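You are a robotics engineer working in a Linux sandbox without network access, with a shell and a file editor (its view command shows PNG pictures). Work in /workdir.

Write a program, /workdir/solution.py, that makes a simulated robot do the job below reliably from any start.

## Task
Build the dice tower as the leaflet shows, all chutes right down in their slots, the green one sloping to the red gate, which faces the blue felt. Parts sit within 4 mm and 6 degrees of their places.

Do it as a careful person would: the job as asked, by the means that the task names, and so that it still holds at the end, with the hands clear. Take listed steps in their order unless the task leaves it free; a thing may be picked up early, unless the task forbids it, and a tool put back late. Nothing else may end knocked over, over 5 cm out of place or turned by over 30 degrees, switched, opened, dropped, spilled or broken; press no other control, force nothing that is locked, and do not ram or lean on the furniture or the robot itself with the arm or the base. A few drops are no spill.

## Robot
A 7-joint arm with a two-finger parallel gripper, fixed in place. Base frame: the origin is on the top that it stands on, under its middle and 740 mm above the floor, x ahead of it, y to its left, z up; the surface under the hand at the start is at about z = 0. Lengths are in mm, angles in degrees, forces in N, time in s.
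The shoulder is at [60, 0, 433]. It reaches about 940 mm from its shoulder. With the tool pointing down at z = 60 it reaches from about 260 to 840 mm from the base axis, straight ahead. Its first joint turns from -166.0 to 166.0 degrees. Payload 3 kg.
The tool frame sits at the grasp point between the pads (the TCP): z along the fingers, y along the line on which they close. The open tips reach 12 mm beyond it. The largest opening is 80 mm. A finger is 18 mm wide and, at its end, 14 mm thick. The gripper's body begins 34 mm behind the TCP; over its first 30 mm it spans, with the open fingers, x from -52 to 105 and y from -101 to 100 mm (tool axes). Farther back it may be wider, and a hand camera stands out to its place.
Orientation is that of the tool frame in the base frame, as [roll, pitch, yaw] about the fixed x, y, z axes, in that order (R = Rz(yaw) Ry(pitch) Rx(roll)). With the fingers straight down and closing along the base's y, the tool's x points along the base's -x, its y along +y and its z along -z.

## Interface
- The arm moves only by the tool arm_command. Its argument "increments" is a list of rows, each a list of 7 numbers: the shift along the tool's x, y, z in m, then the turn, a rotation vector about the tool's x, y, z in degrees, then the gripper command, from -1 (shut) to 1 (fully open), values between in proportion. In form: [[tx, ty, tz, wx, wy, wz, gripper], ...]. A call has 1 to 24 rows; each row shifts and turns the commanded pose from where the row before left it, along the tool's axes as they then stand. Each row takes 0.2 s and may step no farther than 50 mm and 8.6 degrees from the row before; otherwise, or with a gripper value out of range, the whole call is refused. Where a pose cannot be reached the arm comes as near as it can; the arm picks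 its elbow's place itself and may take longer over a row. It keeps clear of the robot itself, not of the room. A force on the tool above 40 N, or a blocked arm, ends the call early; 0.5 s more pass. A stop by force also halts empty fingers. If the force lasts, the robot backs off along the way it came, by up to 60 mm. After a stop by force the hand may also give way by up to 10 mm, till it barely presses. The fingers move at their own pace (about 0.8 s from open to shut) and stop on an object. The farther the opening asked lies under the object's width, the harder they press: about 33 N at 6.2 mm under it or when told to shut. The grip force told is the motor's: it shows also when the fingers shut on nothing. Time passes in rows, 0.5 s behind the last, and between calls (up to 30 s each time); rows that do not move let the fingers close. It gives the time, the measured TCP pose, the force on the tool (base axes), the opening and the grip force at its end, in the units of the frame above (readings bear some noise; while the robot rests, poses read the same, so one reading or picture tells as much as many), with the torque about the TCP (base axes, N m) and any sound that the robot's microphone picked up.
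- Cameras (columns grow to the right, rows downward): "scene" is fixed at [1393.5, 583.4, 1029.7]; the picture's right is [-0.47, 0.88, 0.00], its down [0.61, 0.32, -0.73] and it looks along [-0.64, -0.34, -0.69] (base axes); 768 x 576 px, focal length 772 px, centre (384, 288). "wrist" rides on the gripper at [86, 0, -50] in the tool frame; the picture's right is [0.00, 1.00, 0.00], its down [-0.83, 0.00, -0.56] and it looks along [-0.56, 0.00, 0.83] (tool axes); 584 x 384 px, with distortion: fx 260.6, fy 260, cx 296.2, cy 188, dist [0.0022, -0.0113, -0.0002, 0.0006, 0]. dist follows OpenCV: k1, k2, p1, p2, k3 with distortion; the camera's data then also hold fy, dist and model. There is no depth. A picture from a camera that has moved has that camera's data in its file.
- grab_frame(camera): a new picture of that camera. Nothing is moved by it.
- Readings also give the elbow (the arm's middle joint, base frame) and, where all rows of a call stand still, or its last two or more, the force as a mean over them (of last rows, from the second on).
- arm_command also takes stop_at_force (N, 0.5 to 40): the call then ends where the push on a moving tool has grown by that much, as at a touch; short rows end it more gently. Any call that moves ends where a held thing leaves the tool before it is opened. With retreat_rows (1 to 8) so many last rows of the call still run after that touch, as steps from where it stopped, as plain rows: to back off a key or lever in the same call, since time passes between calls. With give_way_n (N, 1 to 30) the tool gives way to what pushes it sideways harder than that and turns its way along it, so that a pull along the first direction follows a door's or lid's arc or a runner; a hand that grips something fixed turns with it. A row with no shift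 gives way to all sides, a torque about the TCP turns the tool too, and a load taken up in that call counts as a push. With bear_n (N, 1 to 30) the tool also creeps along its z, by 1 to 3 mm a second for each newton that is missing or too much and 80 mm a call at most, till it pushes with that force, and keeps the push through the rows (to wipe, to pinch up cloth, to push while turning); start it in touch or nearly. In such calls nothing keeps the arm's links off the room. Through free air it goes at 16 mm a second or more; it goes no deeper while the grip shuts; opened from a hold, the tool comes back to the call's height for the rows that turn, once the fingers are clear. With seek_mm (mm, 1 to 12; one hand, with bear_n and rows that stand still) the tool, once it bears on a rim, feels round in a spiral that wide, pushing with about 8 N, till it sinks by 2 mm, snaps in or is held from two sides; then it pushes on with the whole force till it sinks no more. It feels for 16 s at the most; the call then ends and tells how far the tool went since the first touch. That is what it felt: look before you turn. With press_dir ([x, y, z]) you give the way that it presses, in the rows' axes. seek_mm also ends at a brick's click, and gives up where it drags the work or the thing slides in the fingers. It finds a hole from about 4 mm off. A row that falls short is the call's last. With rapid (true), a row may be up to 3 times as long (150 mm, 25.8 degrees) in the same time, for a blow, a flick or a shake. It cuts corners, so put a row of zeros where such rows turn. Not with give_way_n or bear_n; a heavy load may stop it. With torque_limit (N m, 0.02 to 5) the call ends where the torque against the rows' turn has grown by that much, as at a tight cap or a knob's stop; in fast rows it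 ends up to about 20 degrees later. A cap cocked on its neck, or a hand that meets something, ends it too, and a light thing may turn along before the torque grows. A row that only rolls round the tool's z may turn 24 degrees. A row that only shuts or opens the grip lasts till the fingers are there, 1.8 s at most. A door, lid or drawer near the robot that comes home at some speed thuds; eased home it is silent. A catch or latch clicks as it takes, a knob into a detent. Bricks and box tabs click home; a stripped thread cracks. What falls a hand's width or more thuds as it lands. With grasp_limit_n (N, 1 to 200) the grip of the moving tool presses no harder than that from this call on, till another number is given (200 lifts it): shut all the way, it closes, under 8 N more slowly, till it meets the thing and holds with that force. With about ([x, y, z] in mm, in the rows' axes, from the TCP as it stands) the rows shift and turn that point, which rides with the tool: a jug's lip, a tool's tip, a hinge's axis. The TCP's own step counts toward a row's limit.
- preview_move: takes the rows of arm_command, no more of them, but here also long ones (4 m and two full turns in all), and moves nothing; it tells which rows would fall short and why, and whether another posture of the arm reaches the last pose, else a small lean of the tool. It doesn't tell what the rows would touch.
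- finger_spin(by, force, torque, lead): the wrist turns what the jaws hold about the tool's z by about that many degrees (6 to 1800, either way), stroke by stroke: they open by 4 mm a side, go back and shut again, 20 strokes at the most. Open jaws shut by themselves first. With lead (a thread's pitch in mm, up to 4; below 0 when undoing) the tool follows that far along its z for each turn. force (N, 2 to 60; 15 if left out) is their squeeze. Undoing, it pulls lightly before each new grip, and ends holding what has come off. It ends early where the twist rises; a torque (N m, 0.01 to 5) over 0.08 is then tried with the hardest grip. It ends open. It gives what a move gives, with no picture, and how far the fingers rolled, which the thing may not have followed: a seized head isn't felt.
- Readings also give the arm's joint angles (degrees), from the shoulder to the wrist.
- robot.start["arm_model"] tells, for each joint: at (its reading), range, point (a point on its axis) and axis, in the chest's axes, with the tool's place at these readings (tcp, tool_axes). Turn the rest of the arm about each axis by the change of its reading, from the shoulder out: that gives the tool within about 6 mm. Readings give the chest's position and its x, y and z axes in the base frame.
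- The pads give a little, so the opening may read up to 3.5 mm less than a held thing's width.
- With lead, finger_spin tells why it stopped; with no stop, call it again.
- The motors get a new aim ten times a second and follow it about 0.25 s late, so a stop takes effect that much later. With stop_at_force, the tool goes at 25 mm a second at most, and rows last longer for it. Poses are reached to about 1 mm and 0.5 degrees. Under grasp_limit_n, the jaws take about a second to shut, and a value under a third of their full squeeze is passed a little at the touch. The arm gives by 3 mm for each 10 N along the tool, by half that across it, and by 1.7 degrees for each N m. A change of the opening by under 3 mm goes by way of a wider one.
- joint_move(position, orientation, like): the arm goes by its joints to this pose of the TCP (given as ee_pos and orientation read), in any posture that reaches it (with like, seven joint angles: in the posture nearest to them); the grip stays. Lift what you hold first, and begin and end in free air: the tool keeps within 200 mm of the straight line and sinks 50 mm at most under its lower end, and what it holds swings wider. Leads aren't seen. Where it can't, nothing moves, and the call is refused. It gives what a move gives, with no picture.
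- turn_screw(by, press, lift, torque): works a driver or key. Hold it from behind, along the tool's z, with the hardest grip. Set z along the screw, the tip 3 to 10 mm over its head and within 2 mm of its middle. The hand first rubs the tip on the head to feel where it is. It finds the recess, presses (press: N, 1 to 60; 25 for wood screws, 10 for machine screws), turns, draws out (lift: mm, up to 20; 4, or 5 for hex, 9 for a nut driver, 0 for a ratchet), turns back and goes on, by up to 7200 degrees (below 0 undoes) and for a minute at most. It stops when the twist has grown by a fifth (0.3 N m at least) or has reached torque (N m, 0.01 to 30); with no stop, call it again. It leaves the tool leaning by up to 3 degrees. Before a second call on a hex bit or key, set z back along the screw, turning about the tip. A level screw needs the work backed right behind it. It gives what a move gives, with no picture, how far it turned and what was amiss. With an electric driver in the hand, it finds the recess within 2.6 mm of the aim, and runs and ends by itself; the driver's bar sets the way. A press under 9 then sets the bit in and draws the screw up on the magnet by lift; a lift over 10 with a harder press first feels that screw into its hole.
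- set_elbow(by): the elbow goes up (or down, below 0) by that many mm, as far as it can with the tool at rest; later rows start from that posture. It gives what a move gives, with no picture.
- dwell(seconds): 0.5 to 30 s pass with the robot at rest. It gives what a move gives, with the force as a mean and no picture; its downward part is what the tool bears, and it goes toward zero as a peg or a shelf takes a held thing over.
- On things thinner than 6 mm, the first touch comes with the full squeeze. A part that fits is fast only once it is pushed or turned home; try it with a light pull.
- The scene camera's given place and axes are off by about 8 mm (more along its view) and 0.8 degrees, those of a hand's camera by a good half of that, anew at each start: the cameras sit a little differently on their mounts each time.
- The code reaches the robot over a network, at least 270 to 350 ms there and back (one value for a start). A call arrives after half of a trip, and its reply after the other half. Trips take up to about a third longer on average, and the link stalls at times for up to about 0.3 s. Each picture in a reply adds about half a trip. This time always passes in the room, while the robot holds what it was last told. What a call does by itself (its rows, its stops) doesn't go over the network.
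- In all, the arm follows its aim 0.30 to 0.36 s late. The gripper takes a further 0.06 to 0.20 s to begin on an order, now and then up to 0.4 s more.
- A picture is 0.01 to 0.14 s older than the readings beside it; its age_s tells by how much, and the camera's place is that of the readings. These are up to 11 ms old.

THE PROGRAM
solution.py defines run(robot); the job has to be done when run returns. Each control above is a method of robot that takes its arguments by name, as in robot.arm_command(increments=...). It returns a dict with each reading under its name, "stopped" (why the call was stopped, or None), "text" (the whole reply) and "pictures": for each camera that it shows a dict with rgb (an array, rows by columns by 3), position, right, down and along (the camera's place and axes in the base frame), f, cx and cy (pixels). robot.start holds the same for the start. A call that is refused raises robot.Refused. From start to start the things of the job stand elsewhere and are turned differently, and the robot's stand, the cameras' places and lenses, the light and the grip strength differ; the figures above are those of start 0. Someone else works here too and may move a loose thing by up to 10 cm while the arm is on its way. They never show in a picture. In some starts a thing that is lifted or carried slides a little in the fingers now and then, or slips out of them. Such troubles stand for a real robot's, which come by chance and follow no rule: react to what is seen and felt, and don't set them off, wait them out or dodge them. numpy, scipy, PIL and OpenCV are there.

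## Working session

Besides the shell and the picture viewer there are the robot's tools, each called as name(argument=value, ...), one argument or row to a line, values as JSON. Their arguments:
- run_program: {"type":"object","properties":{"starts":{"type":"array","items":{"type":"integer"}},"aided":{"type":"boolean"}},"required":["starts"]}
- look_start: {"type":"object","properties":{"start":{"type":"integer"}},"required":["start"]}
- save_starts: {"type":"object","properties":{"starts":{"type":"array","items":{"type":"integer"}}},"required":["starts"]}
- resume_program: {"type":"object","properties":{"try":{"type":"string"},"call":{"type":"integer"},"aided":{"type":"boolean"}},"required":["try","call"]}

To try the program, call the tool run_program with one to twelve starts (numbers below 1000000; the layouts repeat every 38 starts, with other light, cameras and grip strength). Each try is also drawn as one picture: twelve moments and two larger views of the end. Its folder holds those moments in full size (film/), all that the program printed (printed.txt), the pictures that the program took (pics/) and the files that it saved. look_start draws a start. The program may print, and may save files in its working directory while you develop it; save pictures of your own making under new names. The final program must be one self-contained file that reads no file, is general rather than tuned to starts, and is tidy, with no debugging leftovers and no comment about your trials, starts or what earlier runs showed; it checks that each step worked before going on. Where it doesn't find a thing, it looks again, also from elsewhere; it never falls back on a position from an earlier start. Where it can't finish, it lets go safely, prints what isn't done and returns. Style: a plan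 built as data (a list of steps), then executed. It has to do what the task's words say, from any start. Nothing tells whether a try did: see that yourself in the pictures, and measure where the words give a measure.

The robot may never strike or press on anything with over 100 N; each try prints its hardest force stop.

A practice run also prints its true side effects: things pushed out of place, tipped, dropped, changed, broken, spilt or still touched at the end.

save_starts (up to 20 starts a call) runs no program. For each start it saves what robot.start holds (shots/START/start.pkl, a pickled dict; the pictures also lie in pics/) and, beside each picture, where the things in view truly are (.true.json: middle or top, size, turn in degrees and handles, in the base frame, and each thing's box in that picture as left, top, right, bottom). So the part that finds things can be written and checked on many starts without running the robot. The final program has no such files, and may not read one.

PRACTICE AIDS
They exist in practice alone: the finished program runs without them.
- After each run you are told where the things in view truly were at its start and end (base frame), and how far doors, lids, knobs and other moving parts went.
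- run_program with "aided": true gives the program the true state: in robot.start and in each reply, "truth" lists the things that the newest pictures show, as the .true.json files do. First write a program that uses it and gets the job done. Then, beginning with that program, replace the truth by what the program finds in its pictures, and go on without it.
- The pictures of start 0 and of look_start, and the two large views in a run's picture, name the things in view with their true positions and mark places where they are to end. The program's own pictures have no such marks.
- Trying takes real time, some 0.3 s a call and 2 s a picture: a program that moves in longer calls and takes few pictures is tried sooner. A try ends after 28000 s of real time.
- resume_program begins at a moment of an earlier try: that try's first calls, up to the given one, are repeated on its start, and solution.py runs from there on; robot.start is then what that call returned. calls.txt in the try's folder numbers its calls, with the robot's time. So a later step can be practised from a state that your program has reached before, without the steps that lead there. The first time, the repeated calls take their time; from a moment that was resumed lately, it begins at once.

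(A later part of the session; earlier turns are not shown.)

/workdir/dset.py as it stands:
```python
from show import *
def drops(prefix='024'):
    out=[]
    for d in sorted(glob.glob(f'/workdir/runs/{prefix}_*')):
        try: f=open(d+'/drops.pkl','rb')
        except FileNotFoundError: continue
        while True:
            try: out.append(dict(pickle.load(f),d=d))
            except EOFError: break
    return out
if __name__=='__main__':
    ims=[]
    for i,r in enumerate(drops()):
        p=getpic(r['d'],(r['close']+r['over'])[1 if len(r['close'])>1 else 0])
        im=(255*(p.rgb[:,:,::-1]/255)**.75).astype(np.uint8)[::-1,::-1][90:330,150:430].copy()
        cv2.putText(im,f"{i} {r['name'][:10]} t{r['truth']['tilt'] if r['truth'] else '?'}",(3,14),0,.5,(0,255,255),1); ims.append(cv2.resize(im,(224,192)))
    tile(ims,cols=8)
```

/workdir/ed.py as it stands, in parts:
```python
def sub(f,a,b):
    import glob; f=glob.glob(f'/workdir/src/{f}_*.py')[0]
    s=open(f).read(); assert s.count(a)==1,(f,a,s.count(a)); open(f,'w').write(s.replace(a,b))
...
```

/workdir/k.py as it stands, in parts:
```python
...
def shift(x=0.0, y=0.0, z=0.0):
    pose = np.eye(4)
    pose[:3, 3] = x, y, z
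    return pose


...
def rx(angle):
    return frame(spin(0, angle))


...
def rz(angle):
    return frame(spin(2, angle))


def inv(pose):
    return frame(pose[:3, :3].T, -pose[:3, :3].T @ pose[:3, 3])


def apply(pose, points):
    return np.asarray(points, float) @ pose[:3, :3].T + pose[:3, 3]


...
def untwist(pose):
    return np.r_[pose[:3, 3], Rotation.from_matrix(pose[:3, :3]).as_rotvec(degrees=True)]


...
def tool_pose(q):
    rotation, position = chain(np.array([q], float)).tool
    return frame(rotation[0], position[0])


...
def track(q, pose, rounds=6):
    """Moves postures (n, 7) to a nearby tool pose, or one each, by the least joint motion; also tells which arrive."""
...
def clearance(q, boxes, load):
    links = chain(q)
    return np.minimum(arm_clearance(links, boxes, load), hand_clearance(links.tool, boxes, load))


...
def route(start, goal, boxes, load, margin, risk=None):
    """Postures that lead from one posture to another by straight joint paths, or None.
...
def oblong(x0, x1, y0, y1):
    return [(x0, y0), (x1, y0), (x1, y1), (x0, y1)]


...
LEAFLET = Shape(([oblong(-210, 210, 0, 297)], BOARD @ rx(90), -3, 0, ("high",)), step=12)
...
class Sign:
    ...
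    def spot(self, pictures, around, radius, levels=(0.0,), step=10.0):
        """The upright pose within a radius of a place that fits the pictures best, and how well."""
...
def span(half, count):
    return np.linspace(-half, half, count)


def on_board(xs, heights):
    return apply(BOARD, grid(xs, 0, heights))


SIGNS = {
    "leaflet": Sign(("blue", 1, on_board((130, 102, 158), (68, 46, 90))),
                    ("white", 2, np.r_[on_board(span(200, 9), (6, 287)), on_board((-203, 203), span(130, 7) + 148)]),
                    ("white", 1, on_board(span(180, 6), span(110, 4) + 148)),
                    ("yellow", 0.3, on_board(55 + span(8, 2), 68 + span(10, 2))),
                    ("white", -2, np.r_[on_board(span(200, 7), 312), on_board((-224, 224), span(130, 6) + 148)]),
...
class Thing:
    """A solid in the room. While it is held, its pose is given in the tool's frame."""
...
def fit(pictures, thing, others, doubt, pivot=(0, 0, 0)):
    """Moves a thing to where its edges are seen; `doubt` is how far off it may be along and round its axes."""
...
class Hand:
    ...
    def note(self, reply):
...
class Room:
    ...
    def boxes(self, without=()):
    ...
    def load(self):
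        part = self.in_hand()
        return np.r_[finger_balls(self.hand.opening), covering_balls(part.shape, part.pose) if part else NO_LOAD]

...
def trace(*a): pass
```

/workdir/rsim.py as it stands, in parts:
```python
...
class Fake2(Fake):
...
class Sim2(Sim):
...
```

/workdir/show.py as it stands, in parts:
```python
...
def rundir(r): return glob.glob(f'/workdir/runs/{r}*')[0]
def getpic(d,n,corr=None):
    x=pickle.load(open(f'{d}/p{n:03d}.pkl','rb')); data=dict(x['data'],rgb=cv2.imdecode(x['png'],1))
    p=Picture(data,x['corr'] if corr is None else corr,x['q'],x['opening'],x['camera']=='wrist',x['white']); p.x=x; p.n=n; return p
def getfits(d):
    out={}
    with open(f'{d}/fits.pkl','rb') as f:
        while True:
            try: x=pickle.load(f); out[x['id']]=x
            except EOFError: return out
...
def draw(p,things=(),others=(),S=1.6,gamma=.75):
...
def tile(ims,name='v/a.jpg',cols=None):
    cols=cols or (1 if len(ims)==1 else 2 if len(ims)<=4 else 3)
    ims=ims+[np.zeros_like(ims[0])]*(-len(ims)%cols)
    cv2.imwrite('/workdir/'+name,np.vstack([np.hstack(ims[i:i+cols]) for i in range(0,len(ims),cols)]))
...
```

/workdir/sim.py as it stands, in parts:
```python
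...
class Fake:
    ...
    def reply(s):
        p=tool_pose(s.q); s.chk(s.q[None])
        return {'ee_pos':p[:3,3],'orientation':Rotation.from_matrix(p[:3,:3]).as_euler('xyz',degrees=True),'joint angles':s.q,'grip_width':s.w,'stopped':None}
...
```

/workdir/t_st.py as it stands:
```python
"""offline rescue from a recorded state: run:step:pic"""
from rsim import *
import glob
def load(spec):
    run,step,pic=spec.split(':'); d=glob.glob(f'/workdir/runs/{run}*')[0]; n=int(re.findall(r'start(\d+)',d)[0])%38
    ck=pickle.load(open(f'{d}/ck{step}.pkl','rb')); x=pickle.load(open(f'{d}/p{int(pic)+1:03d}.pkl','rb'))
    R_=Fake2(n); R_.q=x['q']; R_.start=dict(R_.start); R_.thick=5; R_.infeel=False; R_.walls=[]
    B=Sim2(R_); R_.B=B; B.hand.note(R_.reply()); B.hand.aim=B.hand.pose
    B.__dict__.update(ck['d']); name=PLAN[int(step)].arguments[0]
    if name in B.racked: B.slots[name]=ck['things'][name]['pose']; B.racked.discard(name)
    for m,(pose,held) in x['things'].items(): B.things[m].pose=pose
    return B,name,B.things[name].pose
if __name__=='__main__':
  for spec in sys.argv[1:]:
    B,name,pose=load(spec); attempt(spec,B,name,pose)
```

```bash
cd /workdir && cat ed.py && python3 - <<'E'
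from ed import sub
sub('d','BOARD = shift(0, -96, 0) @ rx(-27)          #','BOARD = shift(0, -97.2, 0) @ rx(-29.7)      #')
sub('d','oblong(-210, 210, 0, 297)','oblong(-210.5, 210.5, 0, 307)')
sub('e','on_board(span(200, 9), (6, 287)), on_board((-203, 203), span(130, 7) + 148)','on_board(span(200, 9), (6, 297)), on_board((-203, 203), span(135, 7) + 153)')
sub('e','span(110, 4) + 148','span(110, 4) + 153')
sub('e','on_board(span(200, 7), 312), on_board((-224, 224), span(130, 6) + 148)','on_board(span(200, 7), 322), on_board((-224, 224), span(135, 6) + 153)')
sub('g','shift(0, 60, 148), np.array([210, 60, 150])','shift(0, 60, 153), np.array([210, 60, 154])')
sub('g','span(148, 7) + 148','span(153, 7) + 153')
E
python3 dev.py; cat t_spot.py; awk -F'[][]' '$2>=290 && $2<=400' runs/033_start131/trace.txt | cut -c1-200 | grep "grip\|STOP\|inspect\|touched"; grep -B12 "stopped in" runs/033_start131/stops.txt | grep "time\|ee_pos\|orient" | cut -c1-120 | paste - - - | uniq | awk '$2>780 && $2<1100'
```

```text
def sub(f,a,b):
    import glob; f=glob.glob(f'/workdir/src/{f}_*.py')[0]
    s=open(f).read(); assert s.count(a)==1,(f,a,s.count(a)); open(f,'w').write(s.replace(a,b))
def btw(f,a,b,new):
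    import glob; f=glob.glob(f'/workdir/src/{f}_*.py')[0]
    s=open(f).read(); assert s.count(a)==1,(f,a,s.count(a)); i=s.index(a); j=s.index(b,i) if b else len(s); open(f,'w').write(s[:i]+new+s[j:])
from k import *
import pickle,json,time,sys
np.set_printoptions(precision=1,suppress=True,linewidth=200)
print(MOUNT)
def truth(s):
    T={}
    for c in('scene','wrist'):
        for t in json.load(open(f'shots/{s}/pics/000_{c}.true.json'))['things']: T[t['name']]=shift(*t['centre'][:2])@rz(t['yaw'])
    o={'leaflet':T.get('dice tower leaflet'),'base':T['tower base'],'crown':T['tower crown'],'wall tray':T['red gate wall']@shift(55,65)}
    o['chute tray']=T['long chute']@shift(-55,-75) if 'long chute' in T else T['short chute']@shift(-55,65)
    return o
if __name__=='__main__':
  for s in range(38):
    d=pickle.load(open(f'shots/{s}/start.pkl','rb')); t0=time.time()
    P=Picture(d['pictures']['scene'],np.eye(4),np.array(d['joint angles']),80,False); T=truth(s); out=f'{s:2d}'
    lf=None
    for n,sg in SIGNS.items():
        pose,q=sg.spot([P],(400,0),900,levels=(0,8) if n=='crown' else (0,))
        if n=='leaflet' and pose is not None:
            cv2.fillConvexPoly(P.free,cv2.convexHull(P.project(apply(pose,on_board((-215,215),(0,305)))).astype(np.int32)),0)
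        if pose is None: out+=f' | {n} none'; continue
        if T[n] is None: out+=f' | {n[:5]} {q:.2f}   ?    ?'; continue
        e=untwist(inv(T[n])@pose); out+=f' | {n[:5]} {q:.2f} {np.hypot(*e[:2]):3.0f} {(e[5]+sg.turns/2)%sg.turns-sg.turns/2:4.0f}'
    print(out,round(time.time()-t0,1),flush=True)
[307] inspect 0.78 [272.74  93.66  11.91] [-0.02 -0.88  0.47]
[307] grip first yellow chute [ -0.    -2.83  23.83  35.18  35.18 -84.92] 74.00 0.40 [ -28.66   39.07   13.61  155.4  -100.28   -0.9   -49.  ]
[314] STOP arm_command stopped in row 13: the force on the tool changed by as much  [0.60 -0.50 0.80] [0.03 -0.06 -0.02]
[327] inspect 0.79 [272.8   93.64  12.36] [-0.02 -0.88  0.48]
[327] grip first yellow chute [ -0.    -1.53  24.7   17.65 -17.65  88.74] 74.00 0.37 [-13.56  33.24  15.53 154.77  48.61  28.13  -1.  ]
[335] STOP arm_command stopped in row 8: the force on the tool changed by as much a [1.00 -1.00 0.40] [0.01 0.03 0.01]
[348] inspect 0.77 [272.79  93.51  12.26] [-0.02 -0.88  0.47]
[348] grip first yellow chute [ -0.    -2.    36.46  23.51 -23.51  87.75] 74.00 0.31 [  5.64  28.51   3.72 156.55  64.51  27.75  -9.  ]
[356] STOP arm_command stopped in row 15: the force on the tool changed by as much  [0.60 -0.50 1.50] [-0.06 0.03 0.04]
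[368] inspect 0.77 [272.76  93.77  11.82] [0.02 0.88 0.47]
[368] grip first yellow chute [  0.     2.83  23.83 -35.18  35.18  84.92] 74.00 0.40 [-26.78  38.88  12.14 155.26 -99.91  -2.04 -49.  ]
[375] STOP arm_command stopped in row 12: the force on the tool changed by as much  [0.00 0.10 0.90] [-0.02 -0.02 -0.03]
[389] inspect 0.76 [272.74  93.88  11.94] [-0.02 -0.88  0.47]
[389] grip first yellow chute [ -0.    -9.16  28.84  11.77 -11.77  89.44] 74.00 0.28 [-35.83  38.45  26.71 153.13  22.75  31.43  15.  ]
[397] STOP arm_command stopped in row 18: the force on the tool changed by as much  [-0.40 -0.20 1.60] [0.00 0.01 0.01]
[397] touched [ 1.29 -1.97  3.22]
time: 792.5	ee_pos: [276.6, 89.8, 27.6]	orientation: [-178.6, 17.5, -47.7]
time: 862.2	ee_pos: [282.1, 82.8, 29.9]	orientation: [178.7, -39.3, 133.0]
time: 932.3	ee_pos: [284.7, 80.1, 28.7]	orientation: [178.9, -31.6, 132.9]
time: 997.1	ee_pos: [275.7, 90.1, 27.5]	orientation: [-178.6, 17.5, -47.3]
time: 1074.9	ee_pos: [276.0, 89.4, 27.2]	orientation: [178.8, -46.6, 133.0]
```

```bash
cd /workdir && awk -F'[][]' '$2>=195 && $2<=247' runs/033_start125/trace.txt | cut -c1-200 | grep -v "  fit\|hop"; echo; awk -F'[][]' '$2>=267 && $2<=300' runs/033_start129/trace.txt | cut -c1-200 | grep -v "hop" | grep -v "fit.*blue wall  pics"; ls runs/033_start125 | grep -v "^p0"; cat t_d2.py
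```

```text
[195] NOTE TESTDROP second yellow chute [ 474.5  -269.71  257.42]
[195] TROUBLE Trouble('test drop')
[195] NOTE recover False
[196] ==== step 8 slide in the top chute t 430.90 cpu 52.27
[199] pic 45 wrist
[202] pic 46 wrist
[202] seek second yellow chute 0.95 [ 433.11 -198.39    5.29]
[206] pic 47 wrist
[210] pic 48 wrist
[214] pic 49 wrist
[214] seek second yellow chute 0.89 [ 433.87 -198.95    5.12]
[214] inspect 0.77 [ 434.37 -198.83    2.35] [ 0.02  1.   -0.01]
[214] drag [ 434.37 -198.83    2.35] [-57.96 -15.53  -0.  ] 0 0.60
[219] STOP arm_command stopped in row 18: the force on the tool changed by as much  [-0.50 0.70 1.00] [0.02 -0.02 -0.02]
[220] STOP arm_command stopped in row 5: the force on the tool passed its limit at  [-0.50 -0.20 0.80] [-0.02 -0.02 0.04]
[224] pic 50 wrist
[227] pic 51 wrist
[230] pic 52 wrist
[230] seek second yellow chute 0.99 [ 425.59 -200.47    4.62]
[230] inspect 0.76 [ 427.38 -199.61    2.71] [ 0. -1. -0.]
[230] drag [ 427.38 -199.61    2.71] [-38.64 -10.35  -0.36] 0 0
[231] NOTE no way 1 [-51.6  19.6  15.5 153.6   6.3  13.8  41.1] [-33.51  36.45  -0.02 143.57 -24.52  -0.03 -89.  ]
[231] TROUBLE OutOfReach('no free way for the arm')
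[231] NOTE recover True
[232] ==== step 8 slide in the top chute t 601.40 cpu 161.97
[236] pic 53 wrist
[240] pic 54 wrist
[245] pic 55 wrist
[245] seek second yellow chute 0.90 [ 426.9  -199.36    3.48]
[245] inspect 0.76 [ 427.74 -200.01    2.43] [ 0.01  1.   -0.  ]
[245] drag [ 427.74 -200.01    2.43] [-48.3  -12.94  -0.08] 0 0
[246] NOTE no way 2 [-35.6  21.7   7.1 147.   14.7  18.   35.3] [-33.6   36.45   0.04 143.5  -24.57   0.06 -89.  ]
[246] TROUBLE OutOfReach('no free way for the arm')
[246] NOTE recover False
[247] ==== step 8 slide in the top chute t 686.00 cpu 225.56

[267] NOTE TESTDROP blue wall [641.07 376.83 251.21]
[267] TROUBLE Trouble('test drop')
[267] NOTE recover False
[268] ==== step 10 stand the blue wall t 617.30 cpu 59.73
[271] pic 57 wrist
[274] pic 58 wrist
[274] seek blue wall 0.98 [594.54 453.31  16.62]
[277] pic 59 wrist
[280] pic 60 wrist
[283] pic 61 wrist
[283] seek blue wall 0.99 [592.45 455.22  15.96]
[283] inspect 0.75 [593.13 456.75  13.19] [-0.05 -0.99 -0.11]
[283] grip blue wall [ -0.    -3.97 101.52  63.73  63.73 -72.67] 66.00 -0.19 [ 24.1   66.12  27.95  77.34 -52.39  53.   115.  ]
[289] pic 62 wrist
[291] STOP arm_command stopped in row 19: the force on the tool changed by as much  [-0.60 -0.50 0.50] [0.00 0.00 -0.04]
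[291] touched [-1.05  0.82  0.99]
[294] closed 65.30
[295] pic 63 wrist
[295] in hand [ 0.03  0.27  1.71 -0.08  0.28 -0.01]
[298] pic 64 wrist
[298]   TRUTH held blue end wall err(tool) [ 0.62 -0.7   0.03] tilt 97 est 96.27 yaw 49.00 est 48.56
[298]   fit 93 blue wall held pics [64] q 0.67 n 138 [ 1.25  0.72  0.66 -0.54  0.23 -0.7 ] [0.14 0.06 0.06 0.07 0.05 0.28]
[298] TROUBLE OutOfReach('there is nowhere to put the blue wall')
[298] NOTE recover True
[299] TROUBLE in recover OutOfReach('there is nowhere to put the blue wall')
[299] NOTE recover False
[300] ==== step 10 stand the blue wall t 747.90 cpu 135.92
[300] TROUBLE OutOfReach('there is nowhere to put the blue wall')
[300] NOTE recover True
calls.txt
ck0.pkl
ck1.pkl
ck2.pkl
ck3.pkl
ck4.pkl
ck5.pkl
ck6.pkl
ck7.pkl
ck8.pkl
ckT195.pkl
ckT231.pkl
ckT246.pkl
ckT261.pkl
ckT276.pkl
ckT291.pkl
ckT306.pkl
film
film.png
fits.pkl
noway1.pkl
noway2.pkl
noway3.pkl
noway4.pkl
noway5.pkl
noway6.pkl
pics
printed.txt
solution.py
stops.txt
trace.txt
from t_st import *
np.set_printoptions(precision=2,suppress=True,linewidth=200)
def real(i):
    D=drops(); F=pickle.load(open('fallen.pkl','rb')); r=D[i]; n=int(re.findall(r'start(\d+)',r['d'])[0])%38
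    return prepare(n,r['name']),r['name'],F[i]
def plan(B,name,ax,extra=()):
    im=np.full((600,600,3),255,np.uint8); c=apply(B.things[name].pose,SHAPES[name].middle)
    f=lambda P:(np.c_[300+(P[:,0]-c[0])*1.2,300-(P[:,1]-c[1])*1.2]).astype(int)
    for t in B.known():
        for u in f(apply(t.pose,t.shape.points)): cv2.circle(im,tuple(u.tolist()),1,(0,0,255) if t.name==name else (90,90,90),-1)
    for p,h in STAND+[COLUMN]: cv2.polylines(im,[f(apply(p,np.array([[1,1,0],[1,-1,0],[-1,-1,0],[-1,1,0]])*h))],True,(200,0,0))
    if len(extra):
        v=np.array([e[0] for e in extra])
        for (val,sp) in extra: cv2.circle(im,tuple(f(sp[None])[0].tolist()),3,(0,int(255*ramp(val,v.max()-.5,v.max())),0),-1)
    cv2.putText(im,ax,(5,20),0,.6,(0,0,0)); return im
if __name__=='__main__':
  ims=[]
  for spec in sys.argv[1:]:
    B,name,pose=load(spec) if ':' in spec else real(int(spec)); part=B.things[name]; part.pose=pose; B.astray[name]=pose[:3,3]
    d=sorted(B.drags(part),key=lambda o:-o[0]); m=apply(pose,part.shape.middle)
    print(spec,len(d),[(round(v,2),(s-m).round().tolist()) for v,s in d[:5]])
    ims.append(plan(B,name,spec,d))
  import show; show.tile(ims,cols=3)
```

```bash
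cd /workdir && cat rsim.py; sed -n 1,80p sim.py; (timeout 500 python3 t_spot.py > /tmp/spot.txt 2>&1; cut -c1-32 /tmp/spot.txt | tail -38 | paste - - -)
```

```text
"""offline rescue: rsim.py real|flat indices"""
import sim,k
from sim import *
from dset import drops
import re
class Fake2(Fake):
    def arm_command(s,increments,**kw):
        p=tool_pose(s.q); part=s.B.in_hand()
        for r in increments:
            p=p@twist(np.r_[np.array(r[:3])*1000,r[3:6]]); s.q=track([s.q],p,20)[0][0]; s.w=max((r[6]+1)*40,s.thick); s.chk(s.q[None])
            if part and kw.get('stop_at_force') and (p[:3,:3]@r[:3])[2]<0:
                pts=apply(p@part.pose,part.shape.points)
                if pts[:,2].min()<s.B.ground(pts.mean(0))-.3 and not s.infeel: return dict(s.reply(),stopped='force')
        return s.reply()
class Sim2(Sim):
    def seek(s,part,last):
        part.pose=s.true if part.pose is None else part.pose
        c=apply(part.pose,part.shape.middle); n=0
        for t,e,d in CLOSE_VIEWS:
            with contextlib.suppress(OutOfReach): s.look(c,outward(c,*t),e,d); n+=1
        if n<2: raise Trouble('views')
        return []
    def take(s,part,grip,*a):
        s.hand.robot.thick=grip.width; s.hand.robot.infeel=False; return super().take(part,grip,*a)
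    def drag(s,part):
        s.hand.robot.thick=0; f=s.hand.feel; s.hand.feel=lambda *a,**kw: (s.hand.move(up(20)@a[0]),True)[1]
        try: super().drag(part)
        finally: del s.hand.feel
    def feel_in(s,*a):
        s.hand.robot.infeel=True; super().feel_in(*a); s.hand.robot.infeel=False
ORDER=list(FITTINGS)
def prepare(n,name):
    R_=Fake2(n); B=setup(n,Sim2,R_); R_.B=B; R_.thick=5; R_.infeel=False
    B.hand.hop(np.r_[heading(B.tower[:3,3]-SHOULDER),RAISED])
    B.make_room(CHUTES)
    for o in ORDER[:ORDER.index(name)+1]:
        if o in B.racked: B.racked.remove(o); B.slots[o]=B.things[o].pose
        if o!=name: B.things[o].pose=B.tower@FITTINGS[o].seats[0]; B.built.append(o)
    B.things[name].pose=None
    return B
def attempt(tag,B,name,pose):
    t0=time.time(); B.true=pose; B.astray[name]=pose[:3,3]; notes.clear(); c=apply(pose,SHAPES[name].middle)
    for _ in range(2):
        try: B.install(name); out='ok'; break
        except Trouble as e:
            out='!! '+str(e)
            if 'stood up' not in out: break
    txt=' '.join(((f'G(w{a[3]:.0f} {a[4]:.2f})' if a[3] else '-') if a[0]=='grip' else f'DRAG{np.linalg.norm(a[2][:2]):.0f}/{a[3]}' if a[0]=='drag' else 'TOWER' if a[1] else 'RACK' if a[2] else 'UPRIGHT' if a[4][2]>.9 else 'LYING') for a in notes)
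    print(tag,name[:13],c.round(),'r%.0f'%np.hypot(*c[:2]),'z:',pose[2,:3].round(2).tolist(),out,txt,'%.0fs'%(time.time()-t0),flush=True)
k.trace=lambda *a: notes.append(a) if a[0] in('grip','put down','drag') else None
if __name__=='__main__':
  if sys.argv[1]=='real':
    D=drops(); F=pickle.load(open('fallen.pkl','rb'))
    for i in map(int,sys.argv[2:]):
        if i not in F: continue
        r=D[i]; n=int(re.findall(r'start(\d+)',r['d'])[0])%38; B=prepare(n,r['name']); pose=F[i]
        if not B.is_clear(apply(pose,SHAPES[r['name']].points)+1.5*Z,r['name']): print(i,'collides'); continue
        attempt(f'{i} L{n}',B,r['name'],pose)
  else:
    for i in map(int,sys.argv[2:]):
        rng=np.random.default_rng(i); n=i%38; name=ORDER[i%8]; B=prepare(n,name); sh=SHAPES[name]
        a=(B.slots.get(name) if name!='crown' else L[n]['crown'])[:3,3]; b=B.tower[:3,3]
        for _ in range(999):
            spot=(a+(b-a)*rng.uniform()+rng.normal(0,60,3))*[1,1,0]
            st=rng.choice(lying(sh)+([DOWN,np.eye(4)] if sh is CROWN else []))
            half=np.abs(st[:3,:3])@sh.half
            pose=shift(*spot[:2],B.ground(spot)+half[2])@rz(rng.uniform(0,360))@st@shift(*-sh.middle)
            P=apply(pose,sh.points)
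            if B.is_clear(P+.7*Z,name) and box_clearance(np.pad(P,((0,0),(0,1)))[None],STAND)[0]>0 and apply(inv(B.table_frame()),P)[:,1].min()>-170: break
        attempt(f'{i} L{n}',B,name,pose)
"""offline: the whole plan with a fake robot and perfect vision; reports the motion"""
import k
from ease import *
class Fake:
    class Refused(Exception): pass
    def __init__(s,n):
        s.start=pickle.load(open(f'shots/{n}/start.pkl','rb')); s.q=np.array(s.start['joint angles']); s.w=80; s.log=[]; s.B=None; s.n=n
        a=L[n]['a']; F=rz(a); lf=apply(inv(F),L[n]['leaflet'][:3,3]); ch=apply(inv(F),L[n]['chute tray'][:3,3])
        s.walls=[(F@shift(0,lf[1]+280+2000),np.full(3,2000.)),(F@shift(ch[0]-470-2000),np.full(3,2000.))]; s.wall=999; s.F=F; s.front=lf[1]-520; s.over=-999; s.jr=999; s.ys=[]
    def reply(s):
        p=tool_pose(s.q); s.chk(s.q[None])
        return {'ee_pos':p[:3,3],'orientation':Rotation.from_matrix(p[:3,:3]).as_euler('xyz',degrees=True),'joint angles':s.q,'grip_width':s.w,'stopped':None}
    def chk(s,q):
        links=chain(q); tool=links.tool
        for l,b in zip(links,BALLS): s.wall=min(s.wall,box_clearance(place_balls(l,b),s.walls).min())
        if any(t.held for t in s.B.things.values()): s.over=max(s.over,(s.front-apply(inv(s.F),tool[1])[:,1]).max())
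        s.jr=min(s.jr,joint_room(q).min())
    def arm_command(s,increments,**kw):
        p=tool_pose(s.q)
        for r in increments:
            p=p@twist(np.r_[np.array(r[:3])*1000,r[3:6]]); s.q=track([s.q],p,20)[0][0]; s.w=max((r[6]+1)*40,s.thick); s.chk(s.q[None])
        return s.reply()
    def joint_move(s,position,orientation,like):
        q=s.q+(np.array(like)-s.q)*np.linspace(0,1,30)[:,None]; s.chk(q); at=chain(q).tool[1]
        if s.B.in_hand(): s.ys+=list(zip(apply(inv(s.F),at)[1:,1]-s.front,np.linalg.norm(np.diff(at,axis=0),axis=1)))
        s.log.append((any(t.held for t in s.B.things.values()),np.linalg.norm(np.diff(at,axis=0),axis=1).sum(),at[:,2].max(),np.abs(q[-1]-q[0]).max(),q[-1])); s.q=np.array(like); return s.reply()
    def dwell(s,seconds): return s.reply()
class P: pass
class Sim(Builder):
    def picture(s,*a):
        p=P(); p.tool=s.hand.pose; p.white=0; return p
    def measure(s,*a,**kw): return True
    def locate(s,name): s.overview(apply(s.things[name].pose,s.things[name].shape.middle)); return []
    def spot_crown(s,*a): return True
    def check_hold(s,*a): pass
    def press_home(s,*a): s.leave()
    def check_crown(s,*a): s.leave()
    def feel_in(s,part,f,place,error): s.hand.move(place@up(f.let_go)@inv(part.pose))
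k.fit=lambda *a,**kw: Fit(.9,1,0,0)
k.best_fit=lambda pics,thing,poses,*a,**kw: (poses[0],.9)
k.calibrate=lambda *a: [1]
notes=[]
k.trace=lambda *a: notes.append(a) if a[0] in('reach','slide base') else None
for n in map(int,sys.argv[1:] if __name__=='__main__' else []):
    R_=Fake(n); B=setup(n,Sim,R_); R_.B=B; R_.thick=5; t0=time.time(); notes.clear()
    rng=np.random.default_rng(n)
    B.hand.hop(np.r_[heading(B.tower[:3,3]-SHOULDER),RAISED]); B.margin=25.; out=''
    for st in PLAN[1:]:
        R_.thick=11 if 'crown' in st.title else 5; R_.log.clear()
        try: st.action(B,*st.arguments)
        except Trouble as e: out+=f' !!{st.title}: {e}'; break
        c=[l for l in R_.log if l[0]]
        if c: out+=' |%d %4.0f z%3.0f j%3.0f'%(len(c),sum(l[1] for l in c),max(l[2] for l in c),sum(l[3] for l in c))
        elif R_.log: out+=' |(%d)'%len(R_.log)
    print('%2d'%n,'wall %3.0f over %4.0f jr %2.0f near %4.0f %4.0f'%(R_.wall,R_.over,R_.jr,sum(l for y,l in R_.ys if y<110),sum(l for y,l in R_.ys if y<160)),out,'%.0fs'%(time.time()-t0),[(a[1][[0,1,5]].round().tolist() if a[0]!='reach' else round(float(a[1]),2)) for a in notes],flush=True)
 0 | leafl 0.89  16   -1 | base 	 1 | leafl 0.61 194  -40 | base 	 2 | leafl 0.77  16   -0 | base 
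 3 | leafl 0.75  29   -1 | base 	 4 | leafl 0.83   ?    ? | base 	 5 | leafl 0.69  16    1 | base 
 6 | leafl 0.62 165  -42 | base 	 7 | leafl 0.83   ?    ? | base 	 8 | leafl 0.75  20   -0 | base 
 9 | leafl 0.79   ?    ? | base 	10 | leafl 0.74  44    1 | base 	11 | leafl 0.81   ?    ? | base 
12 | leafl 0.79  16   -0 | base 	13 | leafl 0.74   ?    ? | base 	14 | leafl 0.76   ?    ? | base 
15 | leafl 0.76  29    1 | base 	16 | leafl 0.72   ?    ? | base 	17 | leafl 0.88   ?    ? | base 
18 | leafl 0.74  35    0 | base 	19 | leafl 0.80  40   -3 | base 	20 | leafl 0.86   ?    ? | base 
21 | leafl 0.84   ?    ? | base 	22 | leafl 0.88   ?    ? | base 	23 | leafl 0.87   ?    ? | base 
24 | leafl 0.81  16    1 | base 	25 | leafl 0.66   ?    ? | base 	26 | leafl 0.80   ?    ? | base 
27 | leafl 0.58 233  -66 | base 	28 | leafl 0.78  12    0 | base 	29 | leafl 0.80  36   -1 | base 
30 | leafl 0.85  16   -1 | base 	31 | leafl 0.71  12   -3 | base 	32 | leafl 0.82   ?    ? | base 
33 | leafl 0.84   ?    ? | base 	34 | leafl 0.73   4   -1 | base 	35 | leafl 0.82   ?    ? | base 
36 | leafl 0.85   ?    ? | base 	37 | leafl 0.79  19    0 | base 	
```

```bash
cd /workdir && cat > t_leaf5.py <<'E'
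from show import *
import re,os
out=[]
for d in sorted(glob.glob('/workdir/runs/02[79]*')+glob.glob('/workdir/runs/033*')):
    tr={}
    for f in sorted(glob.glob(d+'/p0*.pkl'))[:14]:
        T=pickle.load(open(f,'rb'))['truth']
        if T is None: continue
        T=T['things'] if isinstance(T,dict) else T
        for t in T: tr.setdefault(t['name'],t)
    t=tr['dice tower leaflet']; true=shift(*t['centre'][:2])@rz(t['yaw'])
    P=[getpic(d,1),getpic(d,2)]
    eye,along=P[0].pose[:3,3],P[0].pose[:3,2]; middle=eye-along*eye[2]/along[2]
    pose,q=SIGNS['leaflet'].spot(P,middle,700)
    old=[float(l.split()[-1]) for l in open(d+'/trace.txt') if 'spot leaflet' in l]
    f=[f for f in getfits(d).values() if f['name']=='leaflet'][0]; p=getpic(d,f['pics'][-1],f['corr'])
    p2,q2=SIGNS['leaflet'].spot([p],apply(pose,LEAFLET.middle),200,step=7.)
    e1=untwist(inv(true)@p2)[[0,1,5]].round(); th=Thing('l',LEAFLET,p2); q3=fit([p],th,[],(5,5,0,0,0,2.5)).quality
    print(d[-12:],old,round(q,2),untwist(inv(true)@pose)[[0,1,5]].round(),round(q2,2),e1,round(q3,2),untwist(inv(true)@th.pose)[[0,1,5]].round(1),flush=True)
E
python3 t_leaf5.py
```

```text
027_start100 [0.84, 0.78] 0.83 [-3. 13.  0.] 0.86 [ 6. -0. -0.] 0.8 [ 0.3 -0.1  0. ]
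027_start101 [0.86, 0.78] 0.86 [-31.   2.   0.] 0.82 [-3.  3. -1.] 0.77 [-1.2  0.3 -0.2]
027_start102 [0.88, 0.79] 0.89 [-8. -2. -0.] 0.86 [ 8. -1. -1.] 0.87 [ 2.4 -1.6 -0.6]
027_start103 [0.83, 0.79] 0.81 [-0.  8. -0.] 0.86 [-6. -2.  0.] 0.84 [0.1 0.4 0. ]
027_start104 [0.8, 0.8] 0.81 [ 2. -2. -2.] 0.85 [ 7. -3.  0.] 0.87 [ 2.1 -1.3 -0.7]
027_start105 [0.77, 0.8] 0.76 [ 17. -23.  -1.] 0.85 [ 3.  1. -1.] 0.9 [ 0.4  0.1 -0.3]
027_start106 [0.86, 0.77] 0.85 [-9.  6. -2.] 0.84 [-2.  2. -1.] 0.77 [-0.2 -0.5 -0.2]
027_start107 [0.75, 0.75, 0.78] 0.74 [ 61. -35.  -0.] 0.82 [ 0.  0. -1.] 0.91 [-0.6 -0.5 -0.1]
027_start108 [0.84, 0.84] 0.83 [  6. -12.  -1.] 0.88 [ 4.  2. -1.] 0.92 [ 1.3  0.1 -0.3]
027_start109 [0.74, 0.74, 0.78] 0.73 [ 7. 25. -0.] 0.85 [ 4.  0. -1.] 0.88 [ 0.7 -0.7 -0.5]
027_start110 [0.87, 0.81] 0.86 [ 9. -5. -0.] 0.87 [ 2.  2. -0.] 0.92 [0.4 0.3 0.3]
027_start111 [0.88, 0.78] 0.88 [18.  8.  1.] 0.85 [ 7.  2. -0.] 0.9 [-0.7  0.6  0.2]
029_start200 [0.77, 0.84] 0.75 [-28.  13.   2.] 0.88 [ 5.  0. -0.] 0.87 [ 0.4 -0.4  0.2]
029_start201 [0.88, 0.8] 0.89 [-1.  4. -1.] 0.88 [ 5.  1. -1.] 0.92 [ 0.   0.8 -0.4]
029_start202 [0.85, 0.79] 0.84 [-13.  19.  -2.] 0.86 [-1. -2. -0.] 0.85 [ 0.9 -0.3  0.2]
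029_start207 [0.87, 0.77] 0.86 [-1. 22. -1.] 0.84 [ 5. -1. -1.] 0.87 [-0.4 -1.4 -0.4]
029_start212 [0.82, 0.78] 0.83 [-29.   5.  -1.] 0.83 [-2.  3.  1.] 0.86 [-2.4  0.6  0.5]
029_start213 [0.85, 0.8] 0.85 [ 2. 31. -2.] 0.86 [-2.  1. -0.] 0.86 [-0.8  0.7  0.7]
029_start214 [0.88, 0.79] 0.87 [ 7. -6. -1.] 0.85 [ 1.  1. -0.] 0.89 [-0.3 -0.8  0.3]
029_start215 [0.85, 0.79] 0.84 [ 3. 12. -1.] 0.84 [-2.  3. -1.] 0.9 [-1.1  1.5 -0.1]
029_start216 [0.82, 0.79] 0.81 [ 8. 18. -2.] 0.86 [ 3.  1. -1.] 0.91 [-1.4 -0.  -0.2]
029_start217 [0.73, 0.73, 0.79] 0.72 [ 4.  7. -2.] 0.86 [ 1. -2. -0.] 0.84 [ 0.7 -0.7 -0.1]
029_start218 [0.83, 0.8] 0.83 [ 1. -1. -0.] 0.86 [ 7.  0. -1.] 0.85 [ 0.4 -1.2 -0.5]
029_start219 [0.89, 0.82] 0.89 [ 6. -6. -0.] 0.86 [ 5.  1. -1.] 0.89 [ 0.1 -0.5 -0.4]
033_start120 [0.79, 0.8] 0.77 [ 3. -1. -0.] 0.83 [-1.  0. -1.] 0.79 [ 0.1 -0.1 -0.3]
033_start121 [0.81, 0.78] 0.81 [0. 5. 1.] 0.83 [-1.  1. -1.] 0.88 [-0.3  0.  -0.1]
033_start122 [0.84, 0.8] 0.84 [12.  5.  1.] 0.86 [-6.  3. -1.] 0.79 [0.1 0.7 0.4]
033_start123 [0.81, 0.82] 0.81 [4. 2. 1.] 0.86 [ 4.  3. -0.] 0.78 [0.  2.  0.4]
033_start124 [0.85, 0.83] 0.85 [-8. 21.  1.] 0.88 [ 4.  1. -0.] 0.9 [ 0.3 -0.8  0.2]
033_start125 [0.88, 0.79] 0.87 [ 2. 16. -0.] 0.86 [ 5.  1. -0.] 0.9 [-0.4  0.2 -0. ]
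033_start126 [0.75, 0.75, 0.78] 0.74 [ 0. -1.  1.] 0.81 [ 1. -1.  0.] 0.85 [0.5 0.1 0.1]
033_start127 [0.88, 0.78] 0.89 [13.  4. -2.] 0.86 [-1. -1. -1.] 0.83 [ 1.  -1.   0.4]
033_start128 [0.87, 0.77] 0.86 [ -7. -16.   1.] 0.81 [ 1. -0.  1.] 0.81 [-0.7  0.2  0.6]
033_start129 [0.87, 0.84] 0.87 [  5. -12.  -0.] 0.88 [ 7.  0. -1.] 0.85 [ 1.5 -0.4 -0.2]
033_start130 [0.76, 0.83] 0.75 [-34.  42.   1.] 0.87 [4. 3. 0.] 0.88 [-0.2  1.6  0.6]
033_start131 [0.84, 0.78] 0.85 [-12.  20.  -1.] 0.84 [ 3.  1. -1.] 0.89 [ 0.2  0.5 -0.4]
```

```bash
cd /workdir && grep -B26 -A2 "passed its limit" runs/033_start125/stops.txt | cut -c1-330; grep -B14 -A2 "passed its limit" runs/033_start128/stops.txt | cut -c1-330;  grep -B8 -A3 "passed its limit" runs/033_start128/trace.txt | cut -c1-200; grep -n "^2[12][0-9]" runs/033_start125/calls.txt | sed -n 6,14p | cut -c1-300
```

```text
ee_pos: [422.8, -215.6, 17.1]
orientation: [-179.9, -0.1, 120.1]
ft_force: [-0.5, 0.7, 1.0]
wrist_torque: [0.02, -0.02, -0.02]
grip_width: 0.0
gripper_force: 19.4
joint angles: [-31.8, 42.1, -0.9, 140.9, -9.8, -2.9, 37.2]
elbow: [292.9, -144.5, 614.3]
joints allow a turn about the tool's z of: [150.0, -300.0]
chest position: [-0.0, -0.2, 433.3]
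chest axes: [[1.0, 0.0, 0.0], [0.0, 1.0, 0.0], [0.0, 0.0, 1.0]]
stopped in row 18: the force on the tool changed by as much as was asked; the commanded pose now lies on the row's line, as far along as the tool got

time: 521.7
ee_pos: [412.1, -218.1, 17.2]
orientation: [179.9, 0.0, 120.0]
ft_force: [-0.5, -0.2, 0.8]
wrist_torque: [-0.02, -0.02, 0.04]
grip_width: 0.0
gripper_force: 19.5
joint angles: [-32.9, 41.9, -1.0, 142.2, -10.2, -4.2, 36.5]
elbow: [290.5, -151.9, 614.2]
joints allow a turn about the tool's z of: [150.0, -300.0]
chest position: [-0.0, -0.2, 433.3]
chest axes: [[1.0, 0.0, 0.0], [0.0, 1.0, 0.0], [0.0, 0.0, 1.0]]
stops so far: 1, the hardest at 40 N
stopped in row 5: the force on the tool passed its limit at 40 N (the readings are from after the stop); the commanded pose is now the measured one

time: 575.0
time: 416.9
ee_pos: [556.8, 225.2, 15.1]
orientation: [-179.9, 30.2, -109.4]
ft_force: [0.7, -1.3, 6.3]
mean force: [-1.39, -2.22, 8.09]
wrist_torque: [0.07, 0.24, 0.06]
grip_width: 73.4
gripper_force: 8.4
joint angles: [-17.0, 61.6, 30.7, 125.2, -10.2, -12.3, -63.9]
elbow: [371.5, -51.0, 520.0]
joints allow a turn about the tool's z of: [350.0, -210.0]
chest position: [-0.2, 0.0, 433.3]
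chest axes: [[1.0, 0.0, 0.0], [0.0, 1.0, 0.0], [0.0, 0.0, 1.0]]
stops so far: 1, the hardest at 40 N
stopped in row 4: the force on the tool passed its limit at 40 N (the readings are from after the stop); the commanded pose is now the measured one

time: 443.3
[170]   fit 62 green chute  pics [38 39 40] q 0.77 n 447 [ 0.01 -0.01 -0.    0.01 -0.   -0.  ] [0.08 0.16 0.08 0.28 0.16 0.38]
[170] inspect 0.77 [560.53 237.23   2.87] [-0. -1.  0.]
[170] grip green chute [ -0.   -11.89  46.2   46.72  46.72 -80.93] 74.00 0.27 [-22.07  54.81  34.52 132.04  -4.19 -11.07 -69.  ]
[171]   hop [-29.6  25.6  48.8 143.    3.4   6.5 -30.2] [530.1 214.9 204.5] 76.80 399.10
[172]   hop [-22.1  54.8  33.4 131.8 -10.2 -11.  -63.7] [549.1 204.5  54.1] 76.80 401.10
[175] pic 41 wrist
[175]   fit 63 green chute  pics [41] q 0.78 n 174 [-0.28  0.59 -0.74 -0.01  0.02 -0.14] [0.16 0.13 0.29 0.15 0.26 0.21]
[175]   fit 64 green chute  pics [38 39 40 41] q 0.74 n 621 [ 0.01 -0.2   0.58 -0.43 -0.17 -0.16] [0.1  0.11 0.07 0.12 0.13 0.18]
[180] STOP arm_command stopped in row 4: the force on the tool passed its limit at  [0.70 -1.30 6.30] [0.07 0.24 0.06]
[182] closed 72.60
[183] pic 42 wrist
[183] in hand [-0.21  0.8   1.4  -0.05 -0.11  0.15]
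215:215 496.4 s arm_command
216:216 512.1 s joint_move
217:217 514.0 s joint_move
218:218 515.4 s dwell
219:219 519.7 s arm_command
220:220 521.7 s arm_command
221:221 523.9 s arm_command
222:222 532.9 s joint_move
223:223 534.2 s dwell
```

```bash
cd /workdir && python3 show.py 033_start125 p45 p47 p48 p50
```

```text
(no output)
```

View /workdir/v/a.jpg

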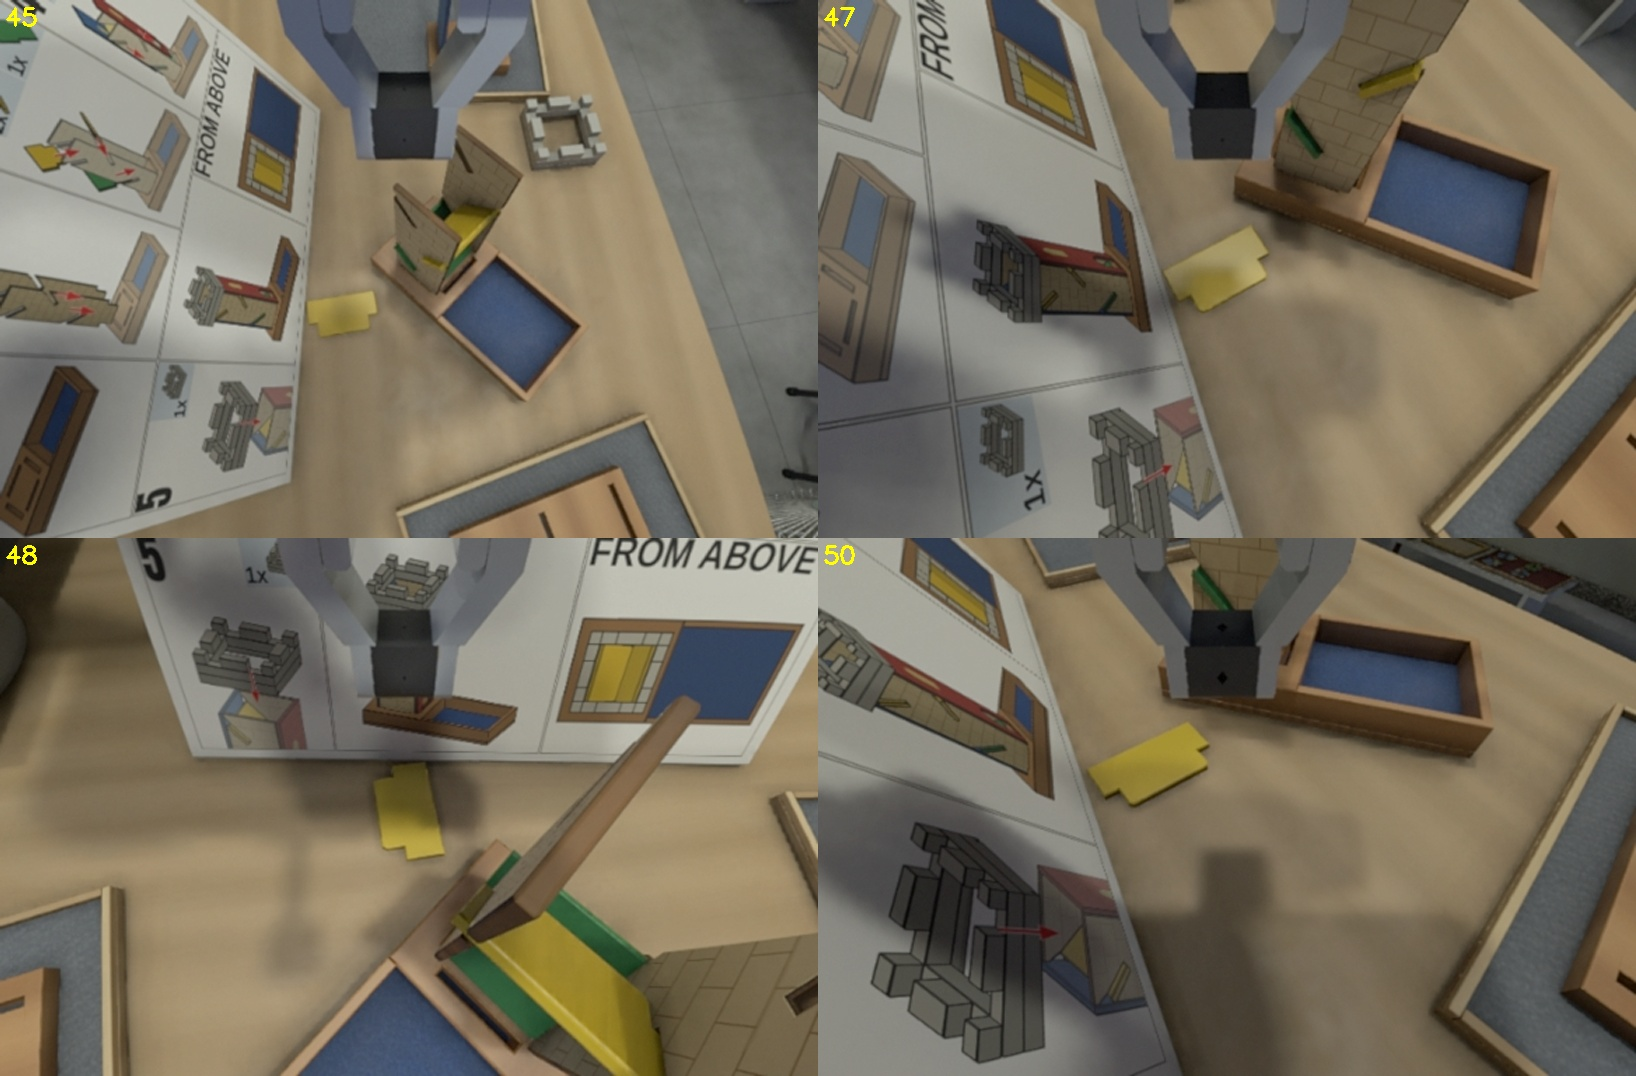

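```bash
cd /workdir && cat > t_nw.py <<'E'
from rsim import *
import glob
def state(f):
    ck=pickle.load(open(f,'rb')); n=int(re.findall(r'start(\d+)',f)[0])%38
    R_=Fake2(n); R_.q=ck['q']; R_.start=dict(R_.start); R_.thick=ck['opening']; R_.w=ck['opening']; R_.infeel=False; R_.walls=[]
    B=Sim2(R_); R_.B=B; B.hand.note(R_.reply()); B.hand.aim=B.hand.pose
    B.__dict__.update(ck['d'])
    for m,v in ck['things'].items(): B.things[m].__dict__.update(v)
    return B,ck
if __name__=='__main__':
  np.set_printoptions(precision=1,suppress=True,linewidth=200)
  for f in sorted(glob.glob('/workdir/runs/*/noway*.pkl')):
    B,ck=state(f); g=ck['goal']; boxes,load=B.boxes(),B.load(); pose=tool_pose(g)
    t0=time.time(); r=[route(B.hand.q,g,boxes,load,m) for m in (30,15)]
    out=[]
    for d in (Z,-pose[:3,2]):
        q=g; c=[]
        for h in (0,20,40,60,90,120,150,220):
            q=track([q],shift(*d*h)@pose)[0][0]; c.append(clearance(q[None],boxes,load)[0])
        out.append(np.array(c))
    print(f[14:],[x and len(x) for x in r],clearance(B.hand.q[None],boxes,load),*out,round(time.time()-t0))
E
python3 t_nw.py
```

```text
033_start124/noway1.pkl [None, None] [29.9] [14.8 16.7 18.4 18.8 18.8 18.8 18.8 21.4] [14.8 16.4 17.8 19.1 19.6 19.9 20.1 23.3] 1
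033_start125/noway1.pkl [None, None] [32.8] [ 0.6 -0.6  0.5  0.4  8.  33.3 61.8 56. ] [ 0.6 -0.6  0.5  0.4  8.  33.3 61.8 56. ] 27
033_start125/noway2.pkl [None, None] [23.2] [ 0.2 -0.9 -0.  -0.1  7.8 33.2 61.8 56.4] [ 0.2 -0.9 -0.  -0.1  7.8 33.2 61.8 56.4] 28
033_start125/noway3.pkl [None, None] [22.7] [ 0.1 -0.9 -0.  -0.1  8.  33.6 62.2 56.1] [ 0.1 -0.9 -0.  -0.1  8.  33.6 62.2 56.1] 29
033_start125/noway4.pkl [None, None] [21.7] [ 0.1 -0.9 -0.1 -0.2  8.  33.6 62.2 56.1] [ 0.1 -0.9 -0.1 -0.2  8.  33.6 62.2 56.1] 27
033_start125/noway5.pkl [None, None] [22.7] [ 0.1 -0.9 -0.  -0.1  7.9 33.4 62.  56.2] [ 0.1 -0.9 -0.  -0.1  7.9 33.4 62.  56.2] 28
033_start125/noway6.pkl [None, None] [21.7] [ 0.2 -0.9  0.  -0.1  7.9 33.5 62.1 56.2] [ 0.2 -0.9  0.  -0.1  7.9 33.5 62.1 56.2] 28
```

```bash
cd /workdir && awk -F'[][]' '$2>=327 && $2<=350' runs/033_start122/trace.txt | cut -c1-200 | grep "pic \|seek\|DROP\|insp" | grep -v fit; awk -F'[][]' '$2>=100 && $2<=125' runs/033_start126/trace.txt | cut -c1-200 | grep "pic \|seek\|DROP\|insp" | grep -v fit
```

```text
[327] NOTE TESTDROP first yellow chute [517.12 308.03 184.08]
[331] pic 60 wrist
[334] pic 61 wrist
[334] seek first yellow chute 0.63 [733.77 299.2   38.1 ]
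[337] pic 62 wrist
[340] pic 63 wrist
[343] pic 64 wrist
[343] seek first yellow chute 0.74 [721.29 373.27  30.67]
[343] inspect 0.82 [720.08 375.08  29.51] [ 0.   -0.06  1.  ]
[348] pic 65 wrist
[100] NOTE TESTDROP second side wall [375.27 357.87 233.25]
[104] pic 25 wrist
[107] pic 26 wrist
[107] seek second side wall 0.62 [219.27 371.93  17.74]
[110] pic 27 wrist
[114] pic 28 wrist
[118] pic 29 wrist
[118] seek second side wall 0.59 [237.71 494.46 100.27]
[121] pic 30 wrist
[124] pic 31 wrist
[124] seek second side wall 0.62 [699.96 232.1   32.54]
```

```bash
cd /workdir && python3 - <<'E'
from show import *
a,b=rundir('033_start122'),rundir('033_start126')
tile([draw(getpic(d,n),S=1.3) for d,n in ((a,60),(a,61),(b,25),(b,26))])
E
```

```text
(no output)
```

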